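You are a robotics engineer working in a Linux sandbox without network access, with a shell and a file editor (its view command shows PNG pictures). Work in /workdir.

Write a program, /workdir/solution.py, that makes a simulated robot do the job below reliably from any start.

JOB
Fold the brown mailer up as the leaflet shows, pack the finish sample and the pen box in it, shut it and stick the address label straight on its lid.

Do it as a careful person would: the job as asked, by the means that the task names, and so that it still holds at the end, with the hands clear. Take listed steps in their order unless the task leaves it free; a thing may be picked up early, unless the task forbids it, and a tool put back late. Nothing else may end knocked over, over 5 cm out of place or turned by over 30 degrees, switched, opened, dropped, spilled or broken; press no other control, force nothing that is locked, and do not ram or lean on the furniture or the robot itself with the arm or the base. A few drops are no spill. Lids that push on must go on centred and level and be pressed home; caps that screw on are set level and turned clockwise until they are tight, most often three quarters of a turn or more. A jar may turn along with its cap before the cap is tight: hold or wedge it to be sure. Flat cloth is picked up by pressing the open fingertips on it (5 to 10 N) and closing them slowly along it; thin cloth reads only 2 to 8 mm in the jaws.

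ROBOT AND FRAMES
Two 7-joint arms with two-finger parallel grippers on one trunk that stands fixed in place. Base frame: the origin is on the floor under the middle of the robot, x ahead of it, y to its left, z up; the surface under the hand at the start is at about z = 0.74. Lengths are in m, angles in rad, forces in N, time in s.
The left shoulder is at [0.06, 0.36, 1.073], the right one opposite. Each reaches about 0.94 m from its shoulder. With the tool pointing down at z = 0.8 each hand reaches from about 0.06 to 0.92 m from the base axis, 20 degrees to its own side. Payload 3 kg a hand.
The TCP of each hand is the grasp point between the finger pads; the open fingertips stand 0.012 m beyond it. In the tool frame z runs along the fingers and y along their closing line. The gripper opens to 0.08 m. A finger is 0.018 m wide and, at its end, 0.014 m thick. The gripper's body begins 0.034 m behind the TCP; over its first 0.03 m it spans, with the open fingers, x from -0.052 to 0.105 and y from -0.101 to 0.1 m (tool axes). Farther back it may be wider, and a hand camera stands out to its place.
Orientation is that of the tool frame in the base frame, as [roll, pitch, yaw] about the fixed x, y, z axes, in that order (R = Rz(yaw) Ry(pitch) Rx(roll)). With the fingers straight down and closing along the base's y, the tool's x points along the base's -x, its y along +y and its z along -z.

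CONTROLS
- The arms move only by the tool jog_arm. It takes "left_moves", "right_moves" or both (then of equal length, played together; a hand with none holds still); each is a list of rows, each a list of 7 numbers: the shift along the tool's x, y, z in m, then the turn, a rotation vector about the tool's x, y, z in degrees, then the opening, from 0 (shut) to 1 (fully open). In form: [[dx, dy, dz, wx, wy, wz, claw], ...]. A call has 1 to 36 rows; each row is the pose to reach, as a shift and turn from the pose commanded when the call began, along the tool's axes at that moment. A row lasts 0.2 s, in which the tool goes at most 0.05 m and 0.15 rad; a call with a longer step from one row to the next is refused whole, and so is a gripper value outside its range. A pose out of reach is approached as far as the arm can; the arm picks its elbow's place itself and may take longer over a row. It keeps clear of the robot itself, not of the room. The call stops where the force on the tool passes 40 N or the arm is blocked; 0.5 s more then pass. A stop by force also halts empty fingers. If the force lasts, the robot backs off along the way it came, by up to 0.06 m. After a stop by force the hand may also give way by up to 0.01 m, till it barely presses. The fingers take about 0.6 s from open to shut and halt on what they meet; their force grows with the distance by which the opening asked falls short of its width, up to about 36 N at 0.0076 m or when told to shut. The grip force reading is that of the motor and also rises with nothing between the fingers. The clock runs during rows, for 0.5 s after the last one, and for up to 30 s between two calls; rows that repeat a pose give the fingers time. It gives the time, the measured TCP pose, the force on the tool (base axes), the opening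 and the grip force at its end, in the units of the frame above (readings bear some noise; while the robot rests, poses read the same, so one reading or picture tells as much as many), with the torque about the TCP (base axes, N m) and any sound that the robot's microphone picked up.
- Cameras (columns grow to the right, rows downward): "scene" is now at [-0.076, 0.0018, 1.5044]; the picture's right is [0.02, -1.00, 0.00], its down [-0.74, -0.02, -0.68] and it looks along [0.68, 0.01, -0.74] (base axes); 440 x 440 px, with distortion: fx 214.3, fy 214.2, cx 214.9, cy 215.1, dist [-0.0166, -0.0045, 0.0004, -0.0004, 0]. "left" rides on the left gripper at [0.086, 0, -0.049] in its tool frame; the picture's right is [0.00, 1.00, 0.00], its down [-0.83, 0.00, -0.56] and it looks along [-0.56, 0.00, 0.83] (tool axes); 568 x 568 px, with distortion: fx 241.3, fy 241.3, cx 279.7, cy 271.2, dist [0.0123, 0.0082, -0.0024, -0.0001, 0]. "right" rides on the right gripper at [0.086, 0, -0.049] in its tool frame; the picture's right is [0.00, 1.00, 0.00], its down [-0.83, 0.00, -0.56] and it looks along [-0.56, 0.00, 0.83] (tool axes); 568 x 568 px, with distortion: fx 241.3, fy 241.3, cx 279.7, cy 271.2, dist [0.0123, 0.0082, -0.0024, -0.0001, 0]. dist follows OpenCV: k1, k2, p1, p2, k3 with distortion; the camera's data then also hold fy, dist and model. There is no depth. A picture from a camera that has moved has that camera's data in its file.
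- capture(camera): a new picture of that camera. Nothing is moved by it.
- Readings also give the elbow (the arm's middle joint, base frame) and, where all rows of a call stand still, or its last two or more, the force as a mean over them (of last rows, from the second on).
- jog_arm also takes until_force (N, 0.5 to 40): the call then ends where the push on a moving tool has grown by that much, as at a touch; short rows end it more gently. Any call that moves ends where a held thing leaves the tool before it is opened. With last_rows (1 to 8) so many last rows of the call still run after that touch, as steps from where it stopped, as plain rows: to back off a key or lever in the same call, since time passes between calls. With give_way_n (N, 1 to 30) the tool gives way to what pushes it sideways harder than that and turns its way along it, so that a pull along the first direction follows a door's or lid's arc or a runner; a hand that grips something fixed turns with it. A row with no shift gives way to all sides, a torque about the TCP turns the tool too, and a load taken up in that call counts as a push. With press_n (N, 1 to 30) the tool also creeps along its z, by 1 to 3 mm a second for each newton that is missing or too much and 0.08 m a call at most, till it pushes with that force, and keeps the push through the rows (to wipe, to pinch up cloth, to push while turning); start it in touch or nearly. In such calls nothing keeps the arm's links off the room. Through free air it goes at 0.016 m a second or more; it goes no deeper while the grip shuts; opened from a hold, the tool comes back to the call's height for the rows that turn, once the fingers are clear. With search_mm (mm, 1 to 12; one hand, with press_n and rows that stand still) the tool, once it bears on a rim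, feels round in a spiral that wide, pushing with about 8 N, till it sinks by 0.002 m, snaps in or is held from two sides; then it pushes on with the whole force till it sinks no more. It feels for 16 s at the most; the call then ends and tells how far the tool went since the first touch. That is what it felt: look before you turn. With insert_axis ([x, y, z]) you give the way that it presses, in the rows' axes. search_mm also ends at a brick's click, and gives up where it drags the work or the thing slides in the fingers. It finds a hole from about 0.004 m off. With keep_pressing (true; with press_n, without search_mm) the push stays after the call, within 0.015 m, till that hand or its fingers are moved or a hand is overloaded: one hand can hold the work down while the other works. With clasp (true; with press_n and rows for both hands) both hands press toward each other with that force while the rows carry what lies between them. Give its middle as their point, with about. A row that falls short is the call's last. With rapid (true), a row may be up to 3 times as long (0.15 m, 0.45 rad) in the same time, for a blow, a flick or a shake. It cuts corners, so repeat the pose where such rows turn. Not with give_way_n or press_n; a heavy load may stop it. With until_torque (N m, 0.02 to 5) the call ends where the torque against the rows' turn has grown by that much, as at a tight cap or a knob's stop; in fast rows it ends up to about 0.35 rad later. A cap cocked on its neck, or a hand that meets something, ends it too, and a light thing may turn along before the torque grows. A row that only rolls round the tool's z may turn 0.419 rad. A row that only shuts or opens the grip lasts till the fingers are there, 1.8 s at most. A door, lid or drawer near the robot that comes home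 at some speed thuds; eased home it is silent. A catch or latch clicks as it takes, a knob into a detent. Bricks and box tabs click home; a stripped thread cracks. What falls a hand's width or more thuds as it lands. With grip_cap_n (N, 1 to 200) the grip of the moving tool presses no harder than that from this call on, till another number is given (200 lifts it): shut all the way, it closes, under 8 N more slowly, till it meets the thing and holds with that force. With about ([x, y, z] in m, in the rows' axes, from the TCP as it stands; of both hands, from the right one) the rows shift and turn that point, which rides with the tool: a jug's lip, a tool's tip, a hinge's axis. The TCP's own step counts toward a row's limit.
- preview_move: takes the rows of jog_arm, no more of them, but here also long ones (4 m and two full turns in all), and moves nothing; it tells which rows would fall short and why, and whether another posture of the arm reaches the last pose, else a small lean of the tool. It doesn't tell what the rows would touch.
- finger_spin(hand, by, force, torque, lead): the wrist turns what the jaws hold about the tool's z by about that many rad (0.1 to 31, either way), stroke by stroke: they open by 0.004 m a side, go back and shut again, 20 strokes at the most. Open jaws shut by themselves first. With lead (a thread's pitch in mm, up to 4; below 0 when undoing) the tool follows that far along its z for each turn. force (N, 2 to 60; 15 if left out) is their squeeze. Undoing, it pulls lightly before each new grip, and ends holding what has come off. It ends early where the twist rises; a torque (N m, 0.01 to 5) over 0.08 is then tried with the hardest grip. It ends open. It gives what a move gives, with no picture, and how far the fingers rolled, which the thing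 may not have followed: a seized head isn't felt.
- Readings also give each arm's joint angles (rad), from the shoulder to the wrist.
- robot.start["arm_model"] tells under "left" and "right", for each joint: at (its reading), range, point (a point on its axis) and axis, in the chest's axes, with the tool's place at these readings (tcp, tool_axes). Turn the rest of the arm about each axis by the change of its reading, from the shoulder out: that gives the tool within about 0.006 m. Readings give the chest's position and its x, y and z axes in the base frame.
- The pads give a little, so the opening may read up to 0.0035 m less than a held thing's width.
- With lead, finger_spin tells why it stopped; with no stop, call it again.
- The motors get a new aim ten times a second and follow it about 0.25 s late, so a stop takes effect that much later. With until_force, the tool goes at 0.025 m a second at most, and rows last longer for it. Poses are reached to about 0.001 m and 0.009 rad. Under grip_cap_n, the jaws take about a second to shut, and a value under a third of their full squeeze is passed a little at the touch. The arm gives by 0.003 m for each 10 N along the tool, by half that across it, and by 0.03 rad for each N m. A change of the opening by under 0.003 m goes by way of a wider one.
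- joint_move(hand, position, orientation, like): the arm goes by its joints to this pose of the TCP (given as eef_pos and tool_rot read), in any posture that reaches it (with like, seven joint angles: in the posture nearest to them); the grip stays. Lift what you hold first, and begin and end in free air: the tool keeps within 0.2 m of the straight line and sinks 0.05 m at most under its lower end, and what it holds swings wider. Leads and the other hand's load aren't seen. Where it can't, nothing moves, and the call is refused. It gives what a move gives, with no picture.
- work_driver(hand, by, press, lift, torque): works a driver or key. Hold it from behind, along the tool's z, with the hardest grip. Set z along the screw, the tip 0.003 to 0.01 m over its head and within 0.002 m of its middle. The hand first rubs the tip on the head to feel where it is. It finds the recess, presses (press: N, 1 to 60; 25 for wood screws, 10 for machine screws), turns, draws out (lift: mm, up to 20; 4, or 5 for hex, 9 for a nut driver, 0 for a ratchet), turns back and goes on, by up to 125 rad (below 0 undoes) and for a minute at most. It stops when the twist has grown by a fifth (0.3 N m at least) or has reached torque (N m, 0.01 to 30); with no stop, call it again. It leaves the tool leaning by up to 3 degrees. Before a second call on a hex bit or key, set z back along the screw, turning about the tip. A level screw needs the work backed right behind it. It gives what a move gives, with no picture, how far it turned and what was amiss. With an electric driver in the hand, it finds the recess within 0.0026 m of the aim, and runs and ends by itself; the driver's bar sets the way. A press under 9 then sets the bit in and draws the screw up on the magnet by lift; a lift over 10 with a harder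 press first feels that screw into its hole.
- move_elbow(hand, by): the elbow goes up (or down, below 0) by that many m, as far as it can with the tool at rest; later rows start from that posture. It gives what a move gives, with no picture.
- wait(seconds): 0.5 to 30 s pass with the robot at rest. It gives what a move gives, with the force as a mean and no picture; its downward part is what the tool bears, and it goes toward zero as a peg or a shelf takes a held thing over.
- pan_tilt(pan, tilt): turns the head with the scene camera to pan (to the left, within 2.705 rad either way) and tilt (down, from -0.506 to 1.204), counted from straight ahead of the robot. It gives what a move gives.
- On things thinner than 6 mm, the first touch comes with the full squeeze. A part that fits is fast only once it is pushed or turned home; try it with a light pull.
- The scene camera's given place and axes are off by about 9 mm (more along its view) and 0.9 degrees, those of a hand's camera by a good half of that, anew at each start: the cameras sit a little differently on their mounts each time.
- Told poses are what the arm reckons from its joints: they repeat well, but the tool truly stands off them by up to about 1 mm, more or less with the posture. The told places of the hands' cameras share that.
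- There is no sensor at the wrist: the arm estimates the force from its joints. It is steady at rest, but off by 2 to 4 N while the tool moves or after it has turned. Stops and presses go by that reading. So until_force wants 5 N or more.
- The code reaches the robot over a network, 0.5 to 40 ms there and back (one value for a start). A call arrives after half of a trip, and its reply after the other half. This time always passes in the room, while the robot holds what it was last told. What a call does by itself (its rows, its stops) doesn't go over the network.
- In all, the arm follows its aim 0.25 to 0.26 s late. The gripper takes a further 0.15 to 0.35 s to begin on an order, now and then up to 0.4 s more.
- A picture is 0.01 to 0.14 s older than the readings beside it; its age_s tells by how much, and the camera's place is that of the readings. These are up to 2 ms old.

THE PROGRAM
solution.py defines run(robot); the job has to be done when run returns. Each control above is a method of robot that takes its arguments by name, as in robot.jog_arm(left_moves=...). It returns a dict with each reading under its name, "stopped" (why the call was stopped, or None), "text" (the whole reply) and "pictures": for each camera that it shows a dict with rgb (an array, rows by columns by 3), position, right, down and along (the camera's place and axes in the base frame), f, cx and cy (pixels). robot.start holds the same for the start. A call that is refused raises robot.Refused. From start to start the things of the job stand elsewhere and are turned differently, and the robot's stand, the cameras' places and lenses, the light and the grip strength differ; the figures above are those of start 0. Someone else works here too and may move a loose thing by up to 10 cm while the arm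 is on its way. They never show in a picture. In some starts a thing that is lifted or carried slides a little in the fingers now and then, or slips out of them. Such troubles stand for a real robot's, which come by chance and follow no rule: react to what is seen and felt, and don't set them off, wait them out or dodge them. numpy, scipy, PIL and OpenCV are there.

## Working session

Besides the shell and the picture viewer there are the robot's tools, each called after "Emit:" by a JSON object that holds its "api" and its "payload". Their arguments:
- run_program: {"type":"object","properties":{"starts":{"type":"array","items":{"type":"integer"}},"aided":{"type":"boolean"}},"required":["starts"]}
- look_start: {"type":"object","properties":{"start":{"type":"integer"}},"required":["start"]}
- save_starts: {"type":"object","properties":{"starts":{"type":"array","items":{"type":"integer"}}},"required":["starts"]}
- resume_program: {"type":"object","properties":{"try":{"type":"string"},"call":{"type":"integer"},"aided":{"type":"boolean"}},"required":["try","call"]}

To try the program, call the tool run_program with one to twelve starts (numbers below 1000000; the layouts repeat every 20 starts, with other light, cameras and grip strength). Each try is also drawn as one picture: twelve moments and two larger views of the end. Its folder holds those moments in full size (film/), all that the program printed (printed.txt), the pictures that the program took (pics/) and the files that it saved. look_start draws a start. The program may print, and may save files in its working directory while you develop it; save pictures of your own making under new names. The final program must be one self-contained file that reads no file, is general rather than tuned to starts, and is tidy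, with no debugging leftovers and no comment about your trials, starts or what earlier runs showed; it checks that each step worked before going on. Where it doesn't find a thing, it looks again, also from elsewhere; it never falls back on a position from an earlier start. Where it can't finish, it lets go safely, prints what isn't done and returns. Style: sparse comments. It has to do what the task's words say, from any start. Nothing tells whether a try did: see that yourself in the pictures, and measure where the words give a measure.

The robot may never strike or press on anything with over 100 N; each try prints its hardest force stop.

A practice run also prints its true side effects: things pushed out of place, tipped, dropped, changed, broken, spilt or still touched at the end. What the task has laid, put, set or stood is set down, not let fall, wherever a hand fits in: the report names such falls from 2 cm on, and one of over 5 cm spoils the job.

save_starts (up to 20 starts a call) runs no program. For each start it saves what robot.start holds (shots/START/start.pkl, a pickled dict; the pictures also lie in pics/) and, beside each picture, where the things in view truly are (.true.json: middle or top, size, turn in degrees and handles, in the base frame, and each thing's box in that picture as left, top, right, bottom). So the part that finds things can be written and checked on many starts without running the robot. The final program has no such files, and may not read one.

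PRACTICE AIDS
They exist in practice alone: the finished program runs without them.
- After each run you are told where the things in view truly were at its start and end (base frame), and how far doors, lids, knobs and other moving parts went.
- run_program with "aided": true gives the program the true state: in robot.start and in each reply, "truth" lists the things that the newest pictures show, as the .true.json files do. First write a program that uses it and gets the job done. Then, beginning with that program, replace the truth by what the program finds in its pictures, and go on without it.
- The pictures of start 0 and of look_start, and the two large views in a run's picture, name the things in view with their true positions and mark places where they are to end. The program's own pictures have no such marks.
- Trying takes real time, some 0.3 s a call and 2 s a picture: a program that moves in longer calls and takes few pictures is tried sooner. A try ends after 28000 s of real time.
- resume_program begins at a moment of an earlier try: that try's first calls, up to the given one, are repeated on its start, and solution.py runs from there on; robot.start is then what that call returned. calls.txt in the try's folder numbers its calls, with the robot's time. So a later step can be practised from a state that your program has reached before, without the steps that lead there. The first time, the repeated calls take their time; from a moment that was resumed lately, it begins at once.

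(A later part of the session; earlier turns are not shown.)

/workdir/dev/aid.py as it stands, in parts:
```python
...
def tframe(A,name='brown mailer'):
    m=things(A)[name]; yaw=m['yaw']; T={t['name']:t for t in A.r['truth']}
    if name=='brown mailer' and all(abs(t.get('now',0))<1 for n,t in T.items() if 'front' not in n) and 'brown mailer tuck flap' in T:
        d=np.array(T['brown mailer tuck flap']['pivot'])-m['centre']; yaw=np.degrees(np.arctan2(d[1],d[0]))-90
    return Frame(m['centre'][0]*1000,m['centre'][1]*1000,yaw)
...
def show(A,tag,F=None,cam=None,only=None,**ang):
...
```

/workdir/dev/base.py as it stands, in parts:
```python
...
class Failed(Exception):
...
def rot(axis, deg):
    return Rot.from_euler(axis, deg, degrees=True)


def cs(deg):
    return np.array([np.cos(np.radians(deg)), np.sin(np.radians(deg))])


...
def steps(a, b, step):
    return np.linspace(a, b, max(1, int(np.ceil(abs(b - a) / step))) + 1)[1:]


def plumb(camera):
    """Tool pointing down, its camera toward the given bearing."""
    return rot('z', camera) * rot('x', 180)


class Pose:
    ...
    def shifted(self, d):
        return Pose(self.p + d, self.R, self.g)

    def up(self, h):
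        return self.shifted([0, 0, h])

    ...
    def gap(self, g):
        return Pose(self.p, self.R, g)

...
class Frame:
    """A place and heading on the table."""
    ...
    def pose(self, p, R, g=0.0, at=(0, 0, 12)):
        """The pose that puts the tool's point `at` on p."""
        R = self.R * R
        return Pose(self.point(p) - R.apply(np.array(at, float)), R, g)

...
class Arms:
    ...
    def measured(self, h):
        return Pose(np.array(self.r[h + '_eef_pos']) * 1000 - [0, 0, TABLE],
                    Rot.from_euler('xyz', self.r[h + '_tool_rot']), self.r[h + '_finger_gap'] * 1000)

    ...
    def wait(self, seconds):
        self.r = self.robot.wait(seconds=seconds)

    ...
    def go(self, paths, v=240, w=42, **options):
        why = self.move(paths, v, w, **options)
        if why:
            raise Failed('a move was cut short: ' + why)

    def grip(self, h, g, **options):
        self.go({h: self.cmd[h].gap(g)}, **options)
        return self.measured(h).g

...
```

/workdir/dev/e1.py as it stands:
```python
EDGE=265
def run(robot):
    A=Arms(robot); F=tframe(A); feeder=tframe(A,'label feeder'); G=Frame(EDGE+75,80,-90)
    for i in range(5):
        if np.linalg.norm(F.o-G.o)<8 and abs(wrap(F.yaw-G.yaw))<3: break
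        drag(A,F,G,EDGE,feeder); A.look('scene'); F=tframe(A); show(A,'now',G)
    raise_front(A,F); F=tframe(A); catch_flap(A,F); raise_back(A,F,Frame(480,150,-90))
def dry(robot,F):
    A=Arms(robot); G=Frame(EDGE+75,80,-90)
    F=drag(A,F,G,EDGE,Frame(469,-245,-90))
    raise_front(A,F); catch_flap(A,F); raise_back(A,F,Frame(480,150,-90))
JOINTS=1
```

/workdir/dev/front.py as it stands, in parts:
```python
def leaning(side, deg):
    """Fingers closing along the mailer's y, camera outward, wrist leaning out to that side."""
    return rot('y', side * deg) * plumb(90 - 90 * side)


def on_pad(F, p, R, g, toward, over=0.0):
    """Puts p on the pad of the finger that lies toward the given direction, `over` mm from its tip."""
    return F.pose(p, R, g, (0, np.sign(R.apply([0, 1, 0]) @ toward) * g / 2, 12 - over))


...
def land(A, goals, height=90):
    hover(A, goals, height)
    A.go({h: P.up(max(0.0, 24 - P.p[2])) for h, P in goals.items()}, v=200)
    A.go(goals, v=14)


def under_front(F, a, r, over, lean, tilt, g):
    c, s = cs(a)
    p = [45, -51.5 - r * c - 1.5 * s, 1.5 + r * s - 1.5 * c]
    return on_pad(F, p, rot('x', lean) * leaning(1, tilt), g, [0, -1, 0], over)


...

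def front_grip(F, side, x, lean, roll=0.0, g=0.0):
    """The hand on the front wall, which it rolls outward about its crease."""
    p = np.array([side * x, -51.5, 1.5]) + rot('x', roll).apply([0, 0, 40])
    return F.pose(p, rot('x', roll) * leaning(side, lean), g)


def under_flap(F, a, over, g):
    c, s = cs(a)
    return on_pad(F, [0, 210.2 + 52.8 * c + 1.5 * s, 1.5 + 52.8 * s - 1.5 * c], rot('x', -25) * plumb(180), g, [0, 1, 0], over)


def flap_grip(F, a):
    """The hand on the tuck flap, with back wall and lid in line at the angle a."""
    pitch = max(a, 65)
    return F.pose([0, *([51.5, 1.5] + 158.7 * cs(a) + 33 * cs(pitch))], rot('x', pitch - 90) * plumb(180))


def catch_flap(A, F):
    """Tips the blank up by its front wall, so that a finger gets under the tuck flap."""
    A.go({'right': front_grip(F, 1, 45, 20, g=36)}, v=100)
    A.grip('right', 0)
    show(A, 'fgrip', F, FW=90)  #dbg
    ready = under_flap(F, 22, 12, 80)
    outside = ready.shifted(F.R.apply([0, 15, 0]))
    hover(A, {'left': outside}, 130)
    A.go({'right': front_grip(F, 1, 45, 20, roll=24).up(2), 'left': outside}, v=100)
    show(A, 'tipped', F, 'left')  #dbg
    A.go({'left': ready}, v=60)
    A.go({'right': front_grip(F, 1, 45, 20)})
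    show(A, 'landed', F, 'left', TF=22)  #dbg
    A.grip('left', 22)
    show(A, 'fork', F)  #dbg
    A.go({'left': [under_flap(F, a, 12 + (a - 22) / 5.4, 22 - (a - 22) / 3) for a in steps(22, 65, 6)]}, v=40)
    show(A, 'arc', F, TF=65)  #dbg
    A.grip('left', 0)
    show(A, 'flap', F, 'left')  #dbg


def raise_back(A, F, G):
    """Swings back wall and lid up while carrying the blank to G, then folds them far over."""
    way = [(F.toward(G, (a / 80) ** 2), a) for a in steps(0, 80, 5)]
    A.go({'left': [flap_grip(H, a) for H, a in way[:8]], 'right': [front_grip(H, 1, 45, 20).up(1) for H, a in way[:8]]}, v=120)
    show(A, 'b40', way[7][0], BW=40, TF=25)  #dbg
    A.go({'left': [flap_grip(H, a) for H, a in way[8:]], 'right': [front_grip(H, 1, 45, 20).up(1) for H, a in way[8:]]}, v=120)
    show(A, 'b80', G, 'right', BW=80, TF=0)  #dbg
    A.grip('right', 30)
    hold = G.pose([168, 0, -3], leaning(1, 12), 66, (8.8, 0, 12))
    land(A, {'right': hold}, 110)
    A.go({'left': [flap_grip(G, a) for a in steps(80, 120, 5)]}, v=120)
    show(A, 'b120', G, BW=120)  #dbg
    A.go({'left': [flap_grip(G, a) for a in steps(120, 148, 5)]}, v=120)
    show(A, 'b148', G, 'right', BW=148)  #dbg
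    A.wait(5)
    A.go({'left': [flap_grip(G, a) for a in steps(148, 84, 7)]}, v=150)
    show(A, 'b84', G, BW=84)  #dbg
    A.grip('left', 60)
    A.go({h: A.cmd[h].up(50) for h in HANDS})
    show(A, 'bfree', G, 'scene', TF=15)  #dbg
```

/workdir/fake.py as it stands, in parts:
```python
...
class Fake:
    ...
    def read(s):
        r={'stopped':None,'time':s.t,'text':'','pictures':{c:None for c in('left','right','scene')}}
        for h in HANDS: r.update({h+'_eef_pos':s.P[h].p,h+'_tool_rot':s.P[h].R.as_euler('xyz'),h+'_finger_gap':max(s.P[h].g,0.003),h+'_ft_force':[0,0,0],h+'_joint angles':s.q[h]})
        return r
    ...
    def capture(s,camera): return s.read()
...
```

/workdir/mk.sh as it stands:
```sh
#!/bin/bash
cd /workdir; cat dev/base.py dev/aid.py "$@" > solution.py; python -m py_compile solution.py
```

Emit:
{"api": "run_program", "payload": {"starts": [16], "aided": true}}

```text
start 16: the program crashed; ended at 0 s after 0 calls; force stops 0; side effects: none; picture: runs/024_start16/film.png
truly, at the start (base frame, m): brown mailer middle [0.455, 0.114, 0.741], turned -66.0 degrees; finish sample middle [0.369, 0.372, 0.748], turned 56.0 degrees; brown mailer inside top [0.458, 0.116, 0.743], turned -66.0 degrees; pen box middle [0.522, 0.359, 0.748], turned -124.0 degrees; address label middle [0.426, -0.245, 0.815], turned -100.0 degrees; leaflet middle [0.815, 0.008, 0.873], turned -94.0 degrees; brown mailer left lid wing middle [0.563, 0.265, 0.741], turned to 0.0 degrees (shut 90.0, open 0.0); brown mailer left back ear middle [0.485, 0.24, 0.741], turned to 0.0 degrees (shut 90.0, open 0.0); brown mailer right inner wall middle [0.528, -0.048, 0.741], turned to -0.0 degrees (shut 90.0, open 0.0); brown mailer left inner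 wall middle [0.382, 0.276, 0.741], turned to -0.0 degrees (shut 90.0, open 0.0); brown mailer right back ear middle [0.569, 0.053, 0.741], turned to 0.0 degrees (shut 90.0, open 0.0); brown mailer right wall top middle [0.514, -0.019, 0.741], turned to -0.0 degrees (shut 90.0, open 0.0); brown mailer right lid wing middle [0.64, 0.094, 0.741], turned to 0.0 degrees (shut 90.0, open 0.0); brown mailer left wall top middle [0.395, 0.247, 0.741], turned to -0.0 degrees (shut 90.0, open 0.0); brown mailer right outer wall middle [0.501, 0.011, 0.741], turned to -0.0 degrees (shut 90.0, open 0.0); brown mailer left outer wall middle [0.408, 0.217, 0.741], turned to -0.0 degrees (shut 90.0, open 0.0)
truly, at the end (base frame, m): brown mailer middle [0.455, 0.114, 0.741], turned -66.0 degrees; finish sample middle [0.369, 0.372, 0.748], turned 56.0 degrees; brown mailer inside top [0.458, 0.116, 0.743], turned -66.0 degrees; pen box middle [0.522, 0.359, 0.748], turned -124.0 degrees; address label middle [0.426, -0.245, 0.815], turned -100.0 degrees; leaflet middle [0.815, 0.008, 0.873], turned -94.0 degrees; brown mailer left lid wing middle [0.563, 0.265, 0.741], turned to 0.0 degrees (shut 90.0, open 0.0); brown mailer left back ear middle [0.485, 0.24, 0.741], turned to 0.0 degrees (shut 90.0, open 0.0); brown mailer right inner wall middle [0.528, -0.048, 0.741], turned to -0.0 degrees (shut 90.0, open 0.0); brown mailer left inner wall middle [0.382, 0.276, 0.741], turned to -0.0 degrees (shut 90.0, open 0.0); brown mailer right back ear middle [0.569, 0.053, 0.741], turned to 0.0 degrees (shut 90.0, open 0.0); brown mailer right wall top middle [0.514, -0.019, 0.741], turned to -0.0 degrees (shut 90.0, open 0.0); brown mailer right lid wing middle [0.64, 0.094, 0.741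], turned to 0.0 degrees (shut 90.0, open 0.0); brown mailer left wall top middle [0.395, 0.247, 0.741], turned to -0.0 degrees (shut 90.0, open 0.0); brown mailer right outer wall middle [0.501, 0.011, 0.741], turned to -0.0 degrees (shut 90.0, open 0.0); brown mailer left outer wall middle [0.408, 0.217, 0.741], turned to -0.0 degrees (shut 90.0, open 0.0)
truly, parts that move: brown mailer left lid wing turns from 90 (shut) to 0 (open) degrees: 0 at the start, 0 to 0 on the way, 0 at the end; brown mailer left back ear turns from 90 (shut) to 0 (open) degrees: 0 at the start, 0 to 0 on the way, 0 at the end; brown mailer right inner wall turns from 90 (shut) to 0 (open) degrees: -0 at the start, -0 to -0 on the way, -0 at the end; brown mailer left inner wall turns from 90 (shut) to 0 (open) degrees: -0 at the start, -0 to -0 on the way, -0 at the end; brown mailer right back ear turns from 90 (shut) to 0 (open) degrees: 0 at the start, 0 to 0 on the way, 0 at the end; brown mailer right wall top turns from 90 (shut) to 0 (open) degrees: -0 at the start, -0 to -0 on the way, -0 at the end; brown mailer right lid wing turns from 90 (shut) to 0 (open) degrees: 0 at the start, 0 to 0 on the way, 0 at the end; brown mailer left wall top turns from 90 (shut) to 0 (open) degrees: -0 at the start, -0 to -0 on the way, -0 at the end
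Traceback (most recent call last):
  File "solution.py", line 320, in run
    A=Arms(robot); F=tframe(A); feeder=tframe(A,'label feeder'); G=Frame(EDGE+75,80,-90)
                                       ~~~~~~^^^^^^^^^^^^^^^^^^
  File "solution.py", line 152, in tframe
    m=things(A)[name]; yaw=m['yaw']; T={t['name']:t for t in A.r['truth']}
      ~~~~~~~~~^^^^^^
KeyError: 'label feeder'
```

```bash
cd /workdir; sed -i "s/feeder=tframe(A,'label feeder')/feeder=Frame(469,-252,-100)/" dev/e1.py
cat >> dev/aid.py <<'EOF'
def run(robot):
    try: trial(robot)
    except Failed as e:
        print('FAILED',str(e)[:60])
        for c in('scene','left','right'): robot.capture(camera=c)
EOF
sed -i 's/^def run(robot)/def trial(robot)/' dev/e1.py; ./mk.sh dev/front.py dev/drag.py dev/e1.py
```

```text
(no output)
```

Emit:
{"api": "run_program", "payload": {"starts": [16], "aided": true}}

```text
start 16: the program ran to its end; ended at 26 s after 17 calls; force stops 1, the hardest at 40 N; side effects: parcel is still touched; parcel front is still touched; picture: runs/025_start16/film.png
truly, at the start (base frame, m): brown mailer middle [0.455, 0.114, 0.741], turned -66.0 degrees; finish sample middle [0.369, 0.372, 0.748], turned 56.0 degrees; brown mailer inside top [0.458, 0.116, 0.743], turned -66.0 degrees; pen box middle [0.522, 0.359, 0.748], turned -124.0 degrees; address label middle [0.426, -0.245, 0.815], turned -100.0 degrees; leaflet middle [0.815, 0.008, 0.873], turned -94.0 degrees; brown mailer left lid wing middle [0.563, 0.265, 0.741], turned to 0.0 degrees (shut 90.0, open 0.0); brown mailer left back ear middle [0.485, 0.24, 0.741], turned to 0.0 degrees (shut 90.0, open 0.0); brown mailer right inner wall middle [0.528, -0.048, 0.741],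 turned to -0.0 degrees (shut 90.0, open 0.0); brown mailer left inner wall middle [0.382, 0.276, 0.741], turned to -0.0 degrees (shut 90.0, open 0.0); brown mailer right back ear middle [0.569, 0.053, 0.741], turned to 0.0 degrees (shut 90.0, open 0.0); brown mailer right wall top middle [0.514, -0.019, 0.741], turned to -0.0 degrees (shut 90.0, open 0.0); brown mailer right lid wing middle [0.64, 0.094, 0.741], turned to 0.0 degrees (shut 90.0, open 0.0); brown mailer left wall top middle [0.395, 0.247, 0.741], turned to -0.0 degrees (shut 90.0, open 0.0); brown mailer right outer wall middle [0.501, 0.011, 0.741], turned to -0.0 degrees (shut 90.0, open 0.0); brown mailer left outer wall middle [0.408, 0.217, 0.741], turned to -0.0 degrees (shut 90.0, open 0.0)
truly, at the end (base frame, m): brown mailer middle [0.38, 0.082, 0.743], turned -72.0 degrees; finish sample middle [0.369, 0.372, 0.748], turned 56.0 degrees; brown mailer inside top [0.384, 0.084, 0.744], turned -72.0 degrees; pen box middle [0.522, 0.359, 0.748], turned -124.0 degrees; address label middle [0.426, -0.245, 0.815], turned -100.0 degrees; brown mailer front wall middle [0.32, 0.062, 0.77], turned to 64.3 degrees (shut 90.0, open 0.0); brown mailer back wall middle [0.457, 0.108, 0.742], turned to 1.3 degrees (shut 90.0, open 0.0); brown mailer left back ear middle [0.423, 0.205, 0.742], turned to 0.4 degrees (shut 90.0, open 0.0); brown mailer right front ear middle [0.353, -0.035, 0.77], turned to 0.4 degrees (shut 90.0, open 0.0); brown mailer left outer wall middle [0.344, 0.19, 0.743], turned to 0.3 degrees (shut 90.0, open 0.0); brown mailer lid middle [0.532, 0.133, 0.742], turned to 0.2 degrees (shut 90.0, open 0.0); brown mailer left lid wing middle [0.503, 0.222, 0.742], turned to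 0.3 degrees (shut 90.0, open 0.0); brown mailer right outer wall middle [0.416, -0.025, 0.743], turned to 0.1 degrees (shut 90.0, open 0.0); brown mailer left wall top middle [0.334, 0.221, 0.743], turned to 0.5 degrees (shut 90.0, open 0.0); brown mailer left front ear middle [0.288, 0.16, 0.769], turned to 0.0 degrees (shut 90.0, open 0.0); brown mailer right back ear middle [0.488, 0.01, 0.742], turned to 0.0 degrees (shut 90.0, open 0.0)
truly, parts that move: brown mailer left lid wing turns from 90 (shut) to 0 (open) degrees: 0 at the start, 0 to 0.3 on the way, 0.3 at the end; brown mailer left back ear turns from 90 (shut) to 0 (open) degrees: 0 at the start, 0 to 0.4 on the way, 0.4 at the end; brown mailer right inner wall turns from 90 (shut) to 0 (open) degrees: -0 at the start, -0 to -0 on the way, -0 at the end; brown mailer left inner wall turns from 90 (shut) to 0 (open) degrees: -0 at the start, -0 to -0 on the way, -0 at the end; brown mailer right back ear turns from 90 (shut) to 0 (open) degrees: 0 at the start, 0 to 0 on the way, 0 at the end; brown mailer right wall top turns from 90 (shut) to 0 (open) degrees: -0 at the start, -0 to 0.5 on the way, 0.4 at the end; brown mailer right lid wing turns from 90 (shut) to 0 (open) degrees: 0 at the start, 0 to 0 on the way, 0 at the end; brown mailer left wall top turns from 90 (shut) to 0 (open) degrees: -0 at the start, -0 to 0.5 on the way, 0.5 at the end
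pressed t=5 M(0 0 1) 0/0  l(-1 0 12|0.0) r(1 -3 14|0.0) q[-0.0,0.4,0.4,2.7,0.8,0.1,-2.0] [0.3,0.6,0.3,2.3,-0.1,0.2,-0.9]
dragged t=15 M(-1 8 1) 2/0  l(-4 5 11|0.0) r(1 6 16|0.0) q[-0.1,0.4,0.7,2.8,0.9,-0.1,-2.0] [0.5,0.4,0.3,2.7,-0.1,-0.2,-0.7]
now t=16 M(0 6 2) 2/0  l(2 1 -2|0.0) r(-1 0 1|0.0) q[-0.1,0.2,0.6,2.8,0.9,0.1,-1.9] [0.3,0.3,0.5,2.8,-0.1,-0.1,-0.7]
under t=22 M(0 0 1) 0/0  l(-2 0 12|79.9) r(0 1 4|79.9) q[-0.1,0.5,0.7,2.6,0.9,-0.1,-2.0] [1.2,0.5,-0.2,2.4,-1.3,0.2,0.8]
f30 t=24 M(1 4 5) 2/4 BW=4 FW=11 l(1 4 14|79.5) r(0 -3 1|65.3) q[-0.1,0.5,0.7,2.6,0.9,-0.1,-2.0] [1.3,0.4,-0.3,2.5,-1.6,0.1,1.0]
STOP 25.8 stopped in row 8 (left hand): the force on the tool passed its limit at 40 N (the readings []
FAILED a move was cut short: stopped in row 8 (left hand): the forc
```

View /workdir/runs/025_start16/film.png

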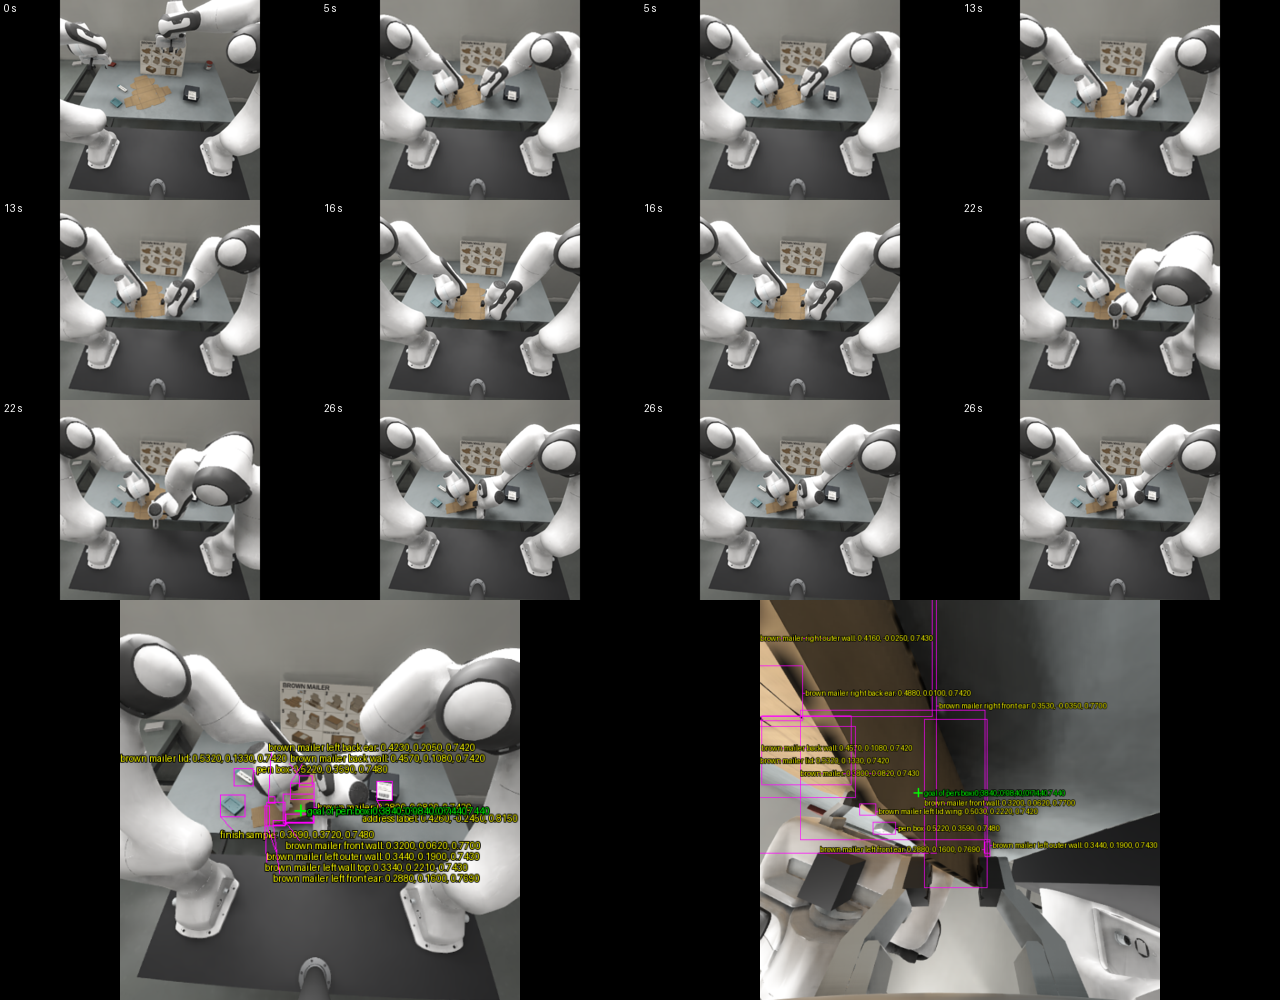

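```bash
cd /workdir; python - <<'EOF'
s=open('dev/front.py').read()
a=s.index('def under_front'); b=s.index('def front_grip')
s=s[:a]+'''def under_front(F, a, over, g, lean=25):
    c, s = cs(a)
    p = [45, -51.5 - 58.5 * c - 1.5 * s, 1.5 + 58.5 * s - 1.5 * c]
    return on_pad(F, p, rot('x', lean) * plumb(0), g, [0, -1, 0], over)


def fork_up(A, h, under):
    """Narrows the fingers round a panel's edge while swinging it up, till they grip it at 65 degrees."""
    A.go({h: under(22, 12, 22)})
    show(A, 'fork')  #dbg
    A.go({h: [under(a, 12 + (a - 22) / 5.4, 22 - (a - 22) / 3) for a in steps(22, 65, 6)]}, v=40)
    show(A, 'arc')  #dbg
    A.grip(h, 0)
    show(A, 'gripped', None, h)  #dbg


def raise_front(A, F):
    """Lifts the front wall where it overhangs the table, creases it and keeps hold of it."""
    hold = F.pose([10, 160, 0], leaning(-1, 12), 60, (8.8, 0, 12))
    start = under_front(F, 0, 12, 80, 20)
    outside = start.shifted(F.R.apply([0, -14, 0]))
    land(A, {'left': hold, 'right': outside.up(24 - outside.p[2])})
    A.go({'right': [outside.up(-8), start.up(-8), under_front(F, 22, 12, 80)]}, v=50)
    show(A, 'under', F, 'right')  #dbg
    fork_up(A, 'right', lambda *args: under_front(F, *args))
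    A.go({'left': hold.up(110)})
    A.go({'right': [front_grip(F, 1, 45, 0, roll).up(3) for roll in steps(25, -36, 8)]})
    show(A, 'f126', F, FW=126)  #dbg
    A.wait(5)
    A.go({'right': [front_grip(F, 1, 45, 0, roll).up(3) for roll in steps(-36, 10, 8)]})
    A.grip('right', 14)
    show(A, 'ffree', F, FW=75)  #dbg


'''+s[b:]
a=s.index("    A.grip('left', 22)"); b=s.index('def raise_back')
s=s[:a]+"    fork_up(A, 'left', lambda *args: under_flap(F, *args))\n\n\n"+s[b:]
s=s.replace("front_grip(F, 1, 45, 20, g=36)","front_grip(F, 1, 45, 20, 12, 14)")
open('dev/front.py','w').write(s)
EOF
cat > dev/e2.py <<'EOF'
def trial(robot):
    A=Arms(robot); F=tframe(A)
    raise_front(A,F); catch_flap(A,F); raise_back(A,F,Frame(480,150,-90))
EOF
./mk.sh dev/front.py dev/e2.py; head -12 runs/025_start16/calls.txt
```

```text
1 3.0 s jog_arm
2 3.6 s jog_arm
3 5.2 s jog_arm
4 12.9 s jog_arm
5 15.2 s jog_arm
6 16.0 s jog_arm
7 16.0 s capture
8 17.7 s jog_arm
9 18.8 s jog_arm
10 20.2 s jog_arm
11 21.6 s jog_arm
12 21.6 s capture
```

Emit:
{"api": "resume_program", "payload": {"try": "025_start16", "call": 7, "aided": true}}

```text
start 16: the program ran to its end; ended at 30 s after 14 calls; force stops 0; side effects: none; picture: runs/026_start16/film.png
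truly, at the start (base frame, m): brown mailer middle [0.455, 0.114, 0.741], turned -66.0 degrees; finish sample middle [0.369, 0.372, 0.748], turned 56.0 degrees; brown mailer inside top [0.458, 0.116, 0.743], turned -66.0 degrees; pen box middle [0.522, 0.359, 0.748], turned -124.0 degrees; address label middle [0.426, -0.245, 0.815], turned -100.0 degrees; leaflet middle [0.815, 0.008, 0.873], turned -94.0 degrees; brown mailer left lid wing middle [0.563, 0.265, 0.741], turned to 0.0 degrees (shut 90.0, open 0.0); brown mailer left back ear middle [0.485, 0.24, 0.741], turned to 0.0 degrees (shut 90.0, open 0.0); brown mailer right inner wall middle [0.528, -0.048, 0.741], turned to -0.0 degrees (shut 90.0, open 0.0); brown mailer left inner wall middle [0.382, 0.276, 0.741], turned to -0.0 degrees (shut 90.0, open 0.0); brown mailer right back ear middle [0.569, 0.053, 0.741], turned to 0.0 degrees (shut 90.0, open 0.0); brown mailer right wall top middle [0.514, -0.019, 0.741], turned to -0.0 degrees (shut 90.0, open 0.0); brown mailer right lid wing middle [0.64, 0.094, 0.741], turned to 0.0 degrees (shut 90.0, open 0.0); brown mailer left wall top middle [0.395, 0.247, 0.741], turned to -0.0 degrees (shut 90.0, open 0.0); brown mailer right outer wall middle [0.501, 0.011, 0.741], turned to -0.0 degrees (shut 90.0, open 0.0); brown mailer left outer wall middle [0.408, 0.217, 0.741], turned to -0.0 degrees (shut 90.0, open 0.0)
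truly, at the end (base frame, m): brown mailer middle [0.346, 0.08, 0.742], turned -88.0 degrees; finish sample middle [0.369, 0.372, 0.748], turned 56.0 degrees; brown mailer inside top [0.35, 0.08, 0.743], turned -88.0 degrees; pen box middle [0.522, 0.359, 0.748], turned -124.0 degrees; address label middle [0.426, -0.245, 0.815], turned -100.0 degrees; brown mailer front wall middle [0.266, 0.077, 0.742], turned to 0.5 degrees (shut 90.0, open 0.0); brown mailer right front ear middle [0.271, -0.026, 0.742], turned to 0.4 degrees (shut 90.0, open 0.0); brown mailer right outer wall middle [0.351, -0.033, 0.742], turned to -0.0 degrees (shut 90.0, open 0.0); brown mailer lid middle [0.507, 0.086, 0.741], turned to 0.1 degrees (shut 90.0, open 0.0); brown mailer right wall top middle [0.352, -0.066, 0.742], turned to 0.5 degrees (shut 90.0, open 0.0); brown mailer tuck flap middle [0.582, 0.088, 0.742], turned to 0.0 degrees (shut 90.0, open 0.0); brown mailer right lid wing middle [0.51, -0.008, 0.742], turned to 0.0 degrees (shut 90.0, open 0.0); brown mailer back wall middle [0.427, 0.083, 0.742], turned to -0.1 degrees (shut 90.0, open 0.0); brown mailer right inner wall middle [0.353, -0.098, 0.742], turned to -0.0 degrees (shut 90.0, open 0.0); brown mailer right back ear middle [0.43, -0.02, 0.742], turned to 0.1 degrees (shut 90.0, open 0.0); brown mailer left front ear middle [0.263, 0.179, 0.742], turned to 0.0 degrees (shut 90.0, open 0.0)
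truly, parts that move: brown mailer left lid wing turns from 90 (shut) to 0 (open) degrees: 0 at the start, 0 to 0 on the way, 0 at the end; brown mailer left back ear turns from 90 (shut) to 0 (open) degrees: 0 at the start, 0 to 0 on the way, 0 at the end; brown mailer right inner wall turns from 90 (shut) to 0 (open) degrees: -0 at the start, -0 to -0 on the way, -0 at the end; brown mailer left inner wall turns from 90 (shut) to 0 (open) degrees: -0 at the start, -0 to -0 on the way, -0 at the end; brown mailer right back ear turns from 90 (shut) to 0 (open) degrees: 0 at the start, 0 to 0.1 on the way, 0.1 at the end; brown mailer right wall top turns from 90 (shut) to 0 (open) degrees: -0 at the start, -0 to 0.5 on the way, 0.5 at the end; brown mailer right lid wing turns from 90 (shut) to 0 (open) degrees: 0 at the start, 0 to 0 on the way, 0 at the end; brown mailer left wall top turns from 90 (shut) to 0 (open) degrees: -0 at the start, -0 to 0.5 on the way, 0.5 at the end
under t=22 M(0 1 11) 0/7 BW=3 L=4 l(-1 1 3|60.1) r(-1 -2 4|79.9)
fork t=23 M(347 80 2) -88/0 BW=0 L=0 l(2 1 4|60.1) r(1 0 5|22.4)
arc t=26 M(347 80 2) -88/0  l(1 1 3|60.1) r(1 1 4|7.6)
gripped t=27 M(347 80 2) -88/0  l(1 1 4|60.1) r(1 1 4|0.0)
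STOP 29.5 None ['row 4 (row 4: the arm would meet the other arm; short by 0.003 m and 0.052 rad)']
FAILED a move was cut short: out of reach
```

```bash
cd /workdir; python - <<'EOF'
s=open('dev/front.py').read()
a=s.index('def under_front'); b=s.index('def front_grip')
s=s[:a]+'''def under_front(F, a, lean):
    c, s = cs(a)
    p = [30, -51.5 - 58.5 * c - 1.5 * s, 1.5 + 58.5 * s - 1.5 * c]
    return on_pad(F, p, rot('x', lean) * leaning(1, a / 6), 50, [0, -1, 0], 12)


def raise_front(A, F):
    """Lifts the front wall where it overhangs the table and creases it."""
    hold = F.pose([20, 115, -3], rot('x', -1) * leaning(-1, 18), 60, (8.8, 0, 12))
    start = under_front(F, 0, 20)
    outside = start.shifted(F.R.apply([0, -14, 0]))
    land(A, {'left': hold, 'right': outside.up(24 - outside.p[2])})
    A.go({'right': [outside, start, start.shifted(F.R.apply([0, 6, 38]))]}, v=40)
    show(A, 'under', F, 'right')  #dbg
    A.go({'right': under_front(F, 50, 15)}, v=25)
    show(A, 'f50', F, FW=50)  #dbg
    A.go({'right': [under_front(F, a, (90 - a) * 0.375) for a in steps(50, 90, 10)]}, v=50)
    show(A, 'f90', F, FW=90)  #dbg
    A.go({'right': front_grip(F, 1, 30, 15, g=50)}, v=60)
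    A.grip('right', 0)
    show(A, 'fgrip', F)  #dbg
    A.go({'left': [hold.up(30), F.pose([-60, 270, 120], leaning(-1, 18), 34)]})
    A.go({'right': [front_grip(F, 1, 30, 15, roll).up(1) for roll in steps(0, -34, 8)]})
    show(A, 'f124', F, FW=124)  #dbg
    A.wait(5)


'''+s[b:]
a=s.index("def catch_flap"); b=s.index('def raise_back')
s=s[:a]+'''def catch_flap(A, F):
    """Tips the blank up by its front wall, so that a finger gets under the tuck flap."""
    ready = under_flap(F, 22, 12, 34)
    outside = ready.shifted(F.R.apply([0, 18, 0]))
    A.go({'right': [front_grip(F, 1, 30, 15, roll).up(2) for roll in steps(-34, 38, 8)], 'left': outside.up(100)})
    show(A, 'tipped', F, 'left')  #dbg
    A.go({'left': outside}, v=100)
    show(A, 'over', F)  #dbg
    A.go({'left': ready.shifted(F.R.apply([0, 3, 0]))}, v=40)
    show(A, 'in', F, 'left')  #dbg
    A.go({'left': ready.shifted(F.R.apply([0, -3, 20])), 'right': front_grip(F, 1, 30, 15, 30).up(1)}, v=40)
    show(A, 'lifted', F)  #dbg
    A.go({'left': under_flap(F, 50, 12, 34), 'right': front_grip(F, 1, 30, 15, 20)}, v=25)
    show(A, 't50', F, TF=50)  #dbg
    A.go({'left': under_flap(F, 65, 12, 34), 'right': front_grip(F, 1, 30, 15, 10)}, v=40)
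    A.go({'left': flap_grip(F, 0).gap(34), 'right': front_grip(F, 1, 30, 15)}, v=40)
    show(A, 't65', F, TF=65)  #dbg
    A.grip('left', 0)
    show(A, 'flap', F, 'left')  #dbg


'''+s[b:]
s=s.replace("1, 45, 20)","1, 30, 15)").replace("on_pad(F, [0, 210.2","on_pad(F, [15, 210.2").replace("F.pose([0, *([51.5","F.pose([15, *([51.5")
open('dev/front.py','w').write(s)
EOF
./mk.sh dev/front.py dev/drag.py dev/e1.py; python fake.py 455 114 -66;  ./mk.sh dev/front.py dev/e2.py
```

```text
under t=22 n=22 r.fin+/table=1@14
f50 t=23 n=4 l.body/r.body=4@3 l.j6/r.pilot=10@3 l.pilot/r.body=10@3 l.j6/r.body=10@3
f90 t=25 n=6 l.body/r.body=-5@5 l.j6/r.pilot=-4@0 l.body/r.fin-=-3@5 l.j6/r.l6=-2@5 l.j6/r.body=0@1 l.j6/r.l7=1@5
fgrip t=27 n=4 l.body/r.body=-3@0 l.pilot/r.body=0@1 l.body/r.fin-=1@0 l.j6/r.l6=2@0 l.j6/r.pilot=6@0 l.j6/r.l7=8@0
f124 t=30 n=11 l.body/r.body=-4@0 r.fin-/FW=6@10
tipped t=38 n=12 r.tip-/FW=-9@3 r.fin-/FW=-1@3
b120 t=56 n=22 r.tip-/FW=-4@0 r.sbox/RLW=0@21 l.body/r.l6=13@2 l.body/r.pilot=14@2
total 67
```

```bash
cd /workdir; sed -i "s/hold = F.pose(\[20, 115, -3\], rot('x', -1) \* leaning(-1, 18), 60, (8.8, 0, 12))/hold = F.pose([10, 140, -3], rot('x', -18) * plumb(90), 70, (8.8, 0, 12))/" dev/front.py
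./mk.sh dev/front.py dev/drag.py dev/e1.py; python fake.py 455 114 -66;  ./mk.sh dev/front.py dev/e2.py
```

```text
under t=23 n=29 r.fin+/table=1@21
f124 t=33 n=17 r.fin-/FW=6@16
tipped t=40 n=12 r.tip-/FW=-9@3 r.fin-/FW=-1@3
b120 t=59 n=22 r.tip-/FW=-4@0 r.sbox/RLW=0@21 l.body/r.l6=13@2 l.body/r.pilot=14@2
total 70
```

Emit:
{"api": "resume_program", "payload": {"try": "025_start16", "call": 7, "aided": true}}

```text
start 16: the program ran to its end; ended at 75 s after 38 calls; force stops 0; side effects: none; picture: runs/027_start16/film.png
truly, at the start (base frame, m): brown mailer middle [0.455, 0.114, 0.741], turned -66.0 degrees; finish sample middle [0.369, 0.372, 0.748], turned 56.0 degrees; brown mailer inside top [0.458, 0.116, 0.743], turned -66.0 degrees; pen box middle [0.522, 0.359, 0.748], turned -124.0 degrees; address label middle [0.426, -0.245, 0.815], turned -100.0 degrees; leaflet middle [0.815, 0.008, 0.873], turned -94.0 degrees; brown mailer left lid wing middle [0.563, 0.265, 0.741], turned to 0.0 degrees (shut 90.0, open 0.0); brown mailer left back ear middle [0.485, 0.24, 0.741], turned to 0.0 degrees (shut 90.0, open 0.0); brown mailer right inner wall middle [0.528, -0.048, 0.741], turned to -0.0 degrees (shut 90.0, open 0.0); brown mailer left inner wall middle [0.382, 0.276, 0.741], turned to -0.0 degrees (shut 90.0, open 0.0); brown mailer right back ear middle [0.569, 0.053, 0.741], turned to 0.0 degrees (shut 90.0, open 0.0); brown mailer right wall top middle [0.514, -0.019, 0.741], turned to -0.0 degrees (shut 90.0, open 0.0); brown mailer right lid wing middle [0.64, 0.094, 0.741], turned to 0.0 degrees (shut 90.0, open 0.0); brown mailer left wall top middle [0.395, 0.247, 0.741], turned to -0.0 degrees (shut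 90.0, open 0.0); brown mailer right outer wall middle [0.501, 0.011, 0.741], turned to -0.0 degrees (shut 90.0, open 0.0); brown mailer left outer wall middle [0.408, 0.217, 0.741], turned to -0.0 degrees (shut 90.0, open 0.0)
truly, at the end (base frame, m): brown mailer middle [0.383, 0.083, 0.742], turned -87.0 degrees; finish sample middle [0.369, 0.372, 0.748], turned 56.0 degrees; brown mailer inside top [0.387, 0.083, 0.743], turned -87.0 degrees; pen box middle [0.522, 0.359, 0.748], turned -124.0 degrees; address label middle [0.426, -0.245, 0.815], turned -100.0 degrees; brown mailer right back ear middle [0.468, -0.015, 0.742], turned to -0.0 degrees (shut 90.0, open 0.0); brown mailer right lid wing middle [0.549, -0.002, 0.742], turned to -0.1 degrees (shut 90.0, open 0.0); brown mailer right outer wall middle [0.389, -0.03, 0.742], turned to -0.0 degrees (shut 90.0, open 0.0); brown mailer back wall middle [0.464, 0.087, 0.742], turned to 0.0 degrees (shut 90.0, open 0.0); brown mailer right wall top middle [0.391, -0.063, 0.742], turned to 0.3 degrees (shut 90.0, open 0.0); brown mailer right inner wall middle [0.393, -0.095, 0.742], turned to -0.1 degrees (shut 90.0, open 0.0); brown mailer lid middle [0.543, 0.092, 0.742], turned to 0.0 degrees (shut 90.0, open 0.0); brown mailer right front ear middle [0.309, -0.024, 0.742], turned to 0.4 degrees (shut 90.0, open 0.0); brown mailer tuck flap middle [0.619, 0.096, 0.742], turned to 0.0 degrees (shut 90.0, open 0.0); brown mailer front wall middle [0.303, 0.079, 0.742], turned to 0.5 degrees (shut 90.0, open 0.0); brown mailer left back ear middle [0.457, 0.19, 0.742], turned to 0.1 degrees (shut 90.0, open 0.0)
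truly, parts that move: brown mailer left lid wing turns from 90 (shut) to 0 (open) degrees: 0 at the start, 0 to 0.6 on the way, 0.6 at the end; brown mailer left back ear turns from 90 (shut) to 0 (open) degrees: 0 at the start, 0 to 0.1 on the way, 0.1 at the end; brown mailer right inner wall turns from 90 (shut) to 0 (open) degrees: -0 at the start, -0.1 to -0 on the way, -0.1 at the end; brown mailer left inner wall turns from 90 (shut) to 0 (open) degrees: -0 at the start, -0 to -0 on the way, -0 at the end; brown mailer right back ear turns from 90 (shut) to 0 (open) degrees: 0 at the start, 0 to 1 on the way, -0 at the end; brown mailer right wall top turns from 90 (shut) to 0 (open) degrees: -0 at the start, -0 to 0.5 on the way, 0.3 at the end; brown mailer right lid wing turns from 90 (shut) to 0 (open) degrees: 0 at the start, -0.1 to 1 on the way, -0.1 at the end; brown mailer left wall top turns from 90 (shut) to 0 (open) degrees: -0 at the start, -0 to 0.5 on the way, 0.3 at the end
under t=24 M(0 2 16) 0/10 BW=5 L=6 l(1 2 9|70.0) r(-1 -4 4|50.8)
f50 t=25 M(0 10 18) 1/13 BW=8 FW=3 l(1 7 6|70.0) r(2 -11 5|51.5)
f90 t=27 M(-2 42 19) 1/17 BW=15 FW=10 L=2 l(1 9 7|70.0) r(1 -11 5|51.5)
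fgrip t=29 M(-2 38 2) 1/0 BW=0 FW=0 l(1 8 9|70.0) r(-1 1 2|0.0)
f124 t=34 M(-2 38 2) 1/0 FW=0 L=0 l(1 3 -2|34.0) r(-2 -2 2|0.0)
tipped t=43 M(-2 38 2) 1/0  l(4 4 -2|34.0) r(0 1 3|0.0)
over t=44 M(-2 38 2) 1/0  l(1 3 -1|34.0) r(-1 0 3|0.0)
in t=45 M(-2 37 2) 1/0  l(2 4 -2|34.0) r(-1 0 3|0.0)
lifted t=46 M(-2 37 2) 1/0  l(2 3 -2|34.0) r(-1 0 3|0.0)
t50 t=47 M(-2 37 2) 1/0 TF=0 l(0 3 -2|34.0) r(0 0 4|0.0)
t65 t=50 M(-2 37 2) 1/0 TF=0 l(2 1 -2|34.0) r(-1 0 3|0.0)
flap t=51 M(-2 37 2) 1/0  l(1 3 -2|0.0) r(0 1 3|0.0)
b40 t=53 M(15 3 2) 2/0 BW=0 TF=0 l(4 3 -2|0.0) r(0 -2 2|0.0)
b80 t=55 M(67 -97 2) 3/0 BW=0 l(2 3 -2|0.0) r(-2 0 2|0.0)
b120 t=62 M(67 -97 2) 3/0 BW=0 l(0 3 0|0.0) r(2 -4 18|65.7)
b148 t=64 M(67 -97 2) 3/0 BW=0 l(1 4 -2|0.0) r(1 -3 18|65.7)
b84 t=72 M(67 -97 2) 3/0 BW=0 l(1 2 -2|0.0) r(1 -3 16|65.7)
bfree t=75 M(67 -97 2) 3/0 TF=0 l(3 2 -1|59.7) r(0 0 2|65.3)
```

```bash
cd /workdir; python - <<'EOF'
s=open('dev/front.py').read()
a=s.index('def under_front'); b=s.index('def front_grip')
s=s[:a]+'''def under_front(F, y, z, lean):
    return on_pad(F, [30, y, z], rot('x', lean) * plumb(0), 54, [0, -1, 0], 14)


def raise_front(A, F):
    """Lifts the front wall where it overhangs the table and creases it."""
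    hold = F.pose([10, 160, -1], rot('x', -18) * plumb(90), 70, (8.8, 0, 12))
    land(A, {'left': hold, 'right': under_front(F, -124, 26, 20)})
    A.go({'right': [under_front(F, -124, 0, 20), under_front(F, -108, 0, 20), under_front(F, -105, 28, 25),
                    under_front(F, -99, 54, 35)]}, v=40)
    show(A, 'under', F, 'right')  #dbg
    A.go({'right': A.cmd['right'].shifted(F.R.apply([0, -8, -9])).gap(20)}, v=5)
    show(A, 'fork', F, 'right')  #dbg
    A.go({'left': [hold.up(30), F.pose([-60, 270, 120], leaning(-1, 18), 38)]})
    show(A, 'free', F)  #dbg
    for g in (15, 10, 5, 0):
        A.grip('right', g)
        show(A, g, F)  #dbg
    show(A, 'fgrip', F, 'right')  #dbg
    A.go({'right': [front_grip(F, 1, 30, 0, roll).up(7) for roll in steps(35, -36, 8)]})
    show(A, 'f124', F, FW=124)  #dbg
    A.wait(5)
    A.go({'right': [front_grip(F, 1, 30, 0, roll).up(5) for roll in steps(-36, 14, 8)]})
    A.grip('right', 14)
    show(A, 'loose', F, FW=76)  #dbg
    A.go({'right': front_grip(F, 1, 30, 15, 14, 14)})
    A.grip('right', 0)
    show(A, 'regrip', F)  #dbg


'''+s[b:]
a=s.index("def under_flap"); b=s.index('def flap_grip')
s=s[:a]+'''def under_flap(F, y, z, lean):
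    return on_pad(F, [15, y, z], rot('x', -lean) * plumb(180), 38, [0, 1, 0], 14)


'''+s[b:]
a=s.index("def catch_flap"); b=s.index('def raise_back')
s=s[:a]+'''def catch_flap(A, F):
    """Tips the blank up by its front wall, so that a finger gets under the tuck flap."""
    A.go({'right': [front_grip(F, 1, 30, 15, roll).up(12) for roll in steps(14, 36, 8)], 'left': under_flap(F, 280, 120, 28)})
    show(A, 'tipped', F, 'left')  #dbg
    A.go({'left': under_flap(F, 280, 45, 28)}, v=100)
    show(A, 'over', F)  #dbg
    A.go({'left': under_flap(F, 259, 45, 28)}, v=30)
    show(A, 'in', F, 'left')  #dbg
    A.go({'left': A.cmd['left'].shifted(F.R.apply([0, 5, -3])).gap(20)}, v=3)
    show(A, 'fork', F)  #dbg
    A.grip('right', 50)
    A.go({'right': front_grip(F, 1, 30, 15, 14, 50)})
    show(A, 'free', F)  #dbg
    for g in (15, 10, 5, 0):
        A.grip('left', g)
        show(A, g, F)  #dbg
    A.go({'left': flap_grip(F, 0)}, v=40)
    A.grip('right', 0)
    show(A, 'flap', F, 'left', TF=65)  #dbg


'''+s[b:]
s=s.replace("33 * cs(pitch)","39 * cs(pitch)")
s=s.replace("    show(A, 'fgrip', F, 'right')  #dbg\n","    show(A, 'fgrip', F, 'right')  #dbg\n    if A.measured('right').g < 1: raise Failed('no grip')\n")
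s=s.replace("    A.go({'left': flap_grip(F, 0)}, v=40)\n","    if A.measured('left').g < 1: raise Failed('no grip')\n    A.go({'left': flap_grip(F, 0)}, v=40)\n")
open('dev/front.py','w').write(s)
EOF
./mk.sh dev/front.py dev/e2.py
```

```text
(no output)
```

Emit:
{"api": "resume_program", "payload": {"try": "025_start16", "call": 7, "aided": true}}

```text
start 16: the program ran to its end; ended at 67 s after 34 calls; force stops 0; side effects: none; picture: runs/028_start16/film.png
truly, at the start (base frame, m): brown mailer middle [0.455, 0.114, 0.741], turned -66.0 degrees; finish sample middle [0.369, 0.372, 0.748], turned 56.0 degrees; brown mailer inside top [0.458, 0.116, 0.743], turned -66.0 degrees; pen box middle [0.522, 0.359, 0.748], turned -124.0 degrees; address label middle [0.426, -0.245, 0.815], turned -100.0 degrees; leaflet middle [0.815, 0.008, 0.873], turned -94.0 degrees; brown mailer left lid wing middle [0.563, 0.265, 0.741], turned to 0.0 degrees (shut 90.0, open 0.0); brown mailer left back ear middle [0.485, 0.24, 0.741], turned to 0.0 degrees (shut 90.0, open 0.0); brown mailer right inner wall middle [0.528, -0.048, 0.741], turned to -0.0 degrees (shut 90.0, open 0.0); brown mailer left inner wall middle [0.382, 0.276, 0.741], turned to -0.0 degrees (shut 90.0, open 0.0); brown mailer right back ear middle [0.569, 0.053, 0.741], turned to 0.0 degrees (shut 90.0, open 0.0); brown mailer right wall top middle [0.514, -0.019, 0.741], turned to -0.0 degrees (shut 90.0, open 0.0); brown mailer right lid wing middle [0.64, 0.094, 0.741], turned to 0.0 degrees (shut 90.0, open 0.0); brown mailer left wall top middle [0.395, 0.247, 0.741], turned to -0.0 degrees (shut 90.0, open 0.0); brown mailer right outer wall middle [0.501, 0.011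, 0.741], turned to -0.0 degrees (shut 90.0, open 0.0); brown mailer left outer wall middle [0.408, 0.217, 0.741], turned to -0.0 degrees (shut 90.0, open 0.0)
truly, at the end (base frame, m): brown mailer middle [0.346, 0.078, 0.742], turned -88.0 degrees; finish sample middle [0.369, 0.372, 0.748], turned 56.0 degrees; brown mailer inside top [0.35, 0.079, 0.743], turned -88.0 degrees; pen box middle [0.522, 0.359, 0.748], turned -124.0 degrees; address label middle [0.426, -0.245, 0.815], turned -100.0 degrees; brown mailer front wall middle [0.277, 0.076, 0.766], turned to 54.4 degrees (shut 90.0, open 0.0); brown mailer tuck flap middle [0.582, 0.087, 0.742], turned to 1.0 degrees (shut 90.0, open 0.0); brown mailer right front ear middle [0.282, -0.026, 0.765], turned to 0.4 degrees (shut 90.0, open 0.0); brown mailer lid middle [0.506, 0.084, 0.742], turned to 0.2 degrees (shut 90.0, open 0.0); brown mailer right outer wall middle [0.35, -0.035, 0.742], turned to -0.0 degrees (shut 90.0, open 0.0); brown mailer right lid wing middle [0.51, -0.009, 0.742], turned to 0.2 degrees (shut 90.0, open 0.0); brown mailer left front ear middle [0.275, 0.178, 0.765], turned to 0.0 degrees (shut 90.0, open 0.0); brown mailer right wall top middle [0.351, -0.067, 0.742], turned to 0.5 degrees (shut 90.0, open 0.0); brown mailer left lid wing middle [0.503, 0.177, 0.742], turned to 0.5 degrees (shut 90.0, open 0.0); brown mailer back wall middle [0.427, 0.081, 0.742], turned to 0.1 degrees (shut 90.0, open 0.0); brown mailer left outer wall middle [0.342, 0.191, 0.742], turned to 0.0 degrees (shut 90.0, open 0.0)
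truly, parts that move: brown mailer left lid wing turns from 90 (shut) to 0 (open) degrees: 0 at the start, 0 to 0.5 on the way, 0.5 at the end; brown mailer left back ear turns from 90 (shut) to 0 (open) degrees: 0 at the start, 0 to 0.4 on the way, 0.4 at the end; brown mailer right inner wall turns from 90 (shut) to 0 (open) degrees: -0 at the start, -0 to -0 on the way, -0 at the end; brown mailer left inner wall turns from 90 (shut) to 0 (open) degrees: -0 at the start, -0 to -0 on the way, -0 at the end; brown mailer right back ear turns from 90 (shut) to 0 (open) degrees: 0 at the start, 0 to 0.1 on the way, 0.1 at the end; brown mailer right wall top turns from 90 (shut) to 0 (open) degrees: -0 at the start, -0 to 0.5 on the way, 0.5 at the end; brown mailer right lid wing turns from 90 (shut) to 0 (open) degrees: 0 at the start, 0 to 0.2 on the way, 0.2 at the end; brown mailer left wall top turns from 90 (shut) to 0 (open) degrees: -0 at the start, -0 to 0.5 on the way, 0.5 at the end
under t=25 M(0 4 25) 0/16 BW=7 FW=2 L=9 l(0 2 7|70.0) r(1 -1 4|54.1)
fork t=29 M(0 4 26) 0/17  l(0 2 7|70.0) r(0 2 2|19.8)
free t=32 M(0 6 36) 0/11 BW=2 L=2 TF=2 l(2 1 -3|38.3) r(0 1 3|19.8)
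15 t=34 M(0 5 29) 0/14 BW=6 FW=8 L=5 l(1 2 -3|38.3) r(0 1 3|15.2)
10 t=34 M(0 0 20) 0/15 BW=9 FW=20 l(0 3 -2|38.3) r(-1 0 4|8.9)
5 t=36 M(0 -3 17) 0/13 FW=30 l(0 2 -2|38.3) r(-1 0 4|5.9)
0 t=36 M(1 -8 15) 0/12 FW=41 L=3 l(1 2 -2|38.3) r(-1 0 4|2.3)
fgrip t=36 M(1 -8 15) 0/12  l(1 2 -2|38.3) r(-1 0 4|2.3)
f124 t=39 M(0 5 10) 0/7 BW=6 FW=118 l(2 4 -3|38.3) r(-1 -1 4|2.3)
loose t=48 M(0 2 2) 0/0 BW=0 FW=69 L=0 l(0 2 -1|38.3) r(0 0 3|14.5)
regrip t=51 M(1 -1 2) 0/0 FW=76 l(1 2 -1|38.3) r(0 1 4|2.6)
tipped t=52 M(1 0 9) 0/2 FW=52 l(0 3 -2|38.3) r(1 1 2|2.6)
over t=54 M(1 0 9) 0/2  l(4 5 -1|38.3) r(1 -1 2|2.6)
in t=55 M(1 0 9) 0/2  l(1 4 -1|38.3) r(0 0 2|2.6)
fork t=59 M(1 0 9) 0/2  l(1 2 -2|20.5) r(0 0 1|2.6)
free t=62 M(2 0 2) 0/0 FW=54 l(0 2 -1|20.5) r(-1 0 2|49.5)
15 t=63 M(2 0 2) 0/0  l(0 2 -1|15.2) r(-1 0 3|49.5)
10 t=64 M(2 0 2) 0/0  l(-1 2 -1|10.2) r(-1 0 3|49.5)
5 t=66 M(2 0 2) 0/0  l(-1 2 -1|5.3) r(-1 0 3|49.5)
0 t=66 M(2 0 2) 0/0  l(0 2 -1|0.0) r(-1 0 3|49.5)
FAILED no grip
```

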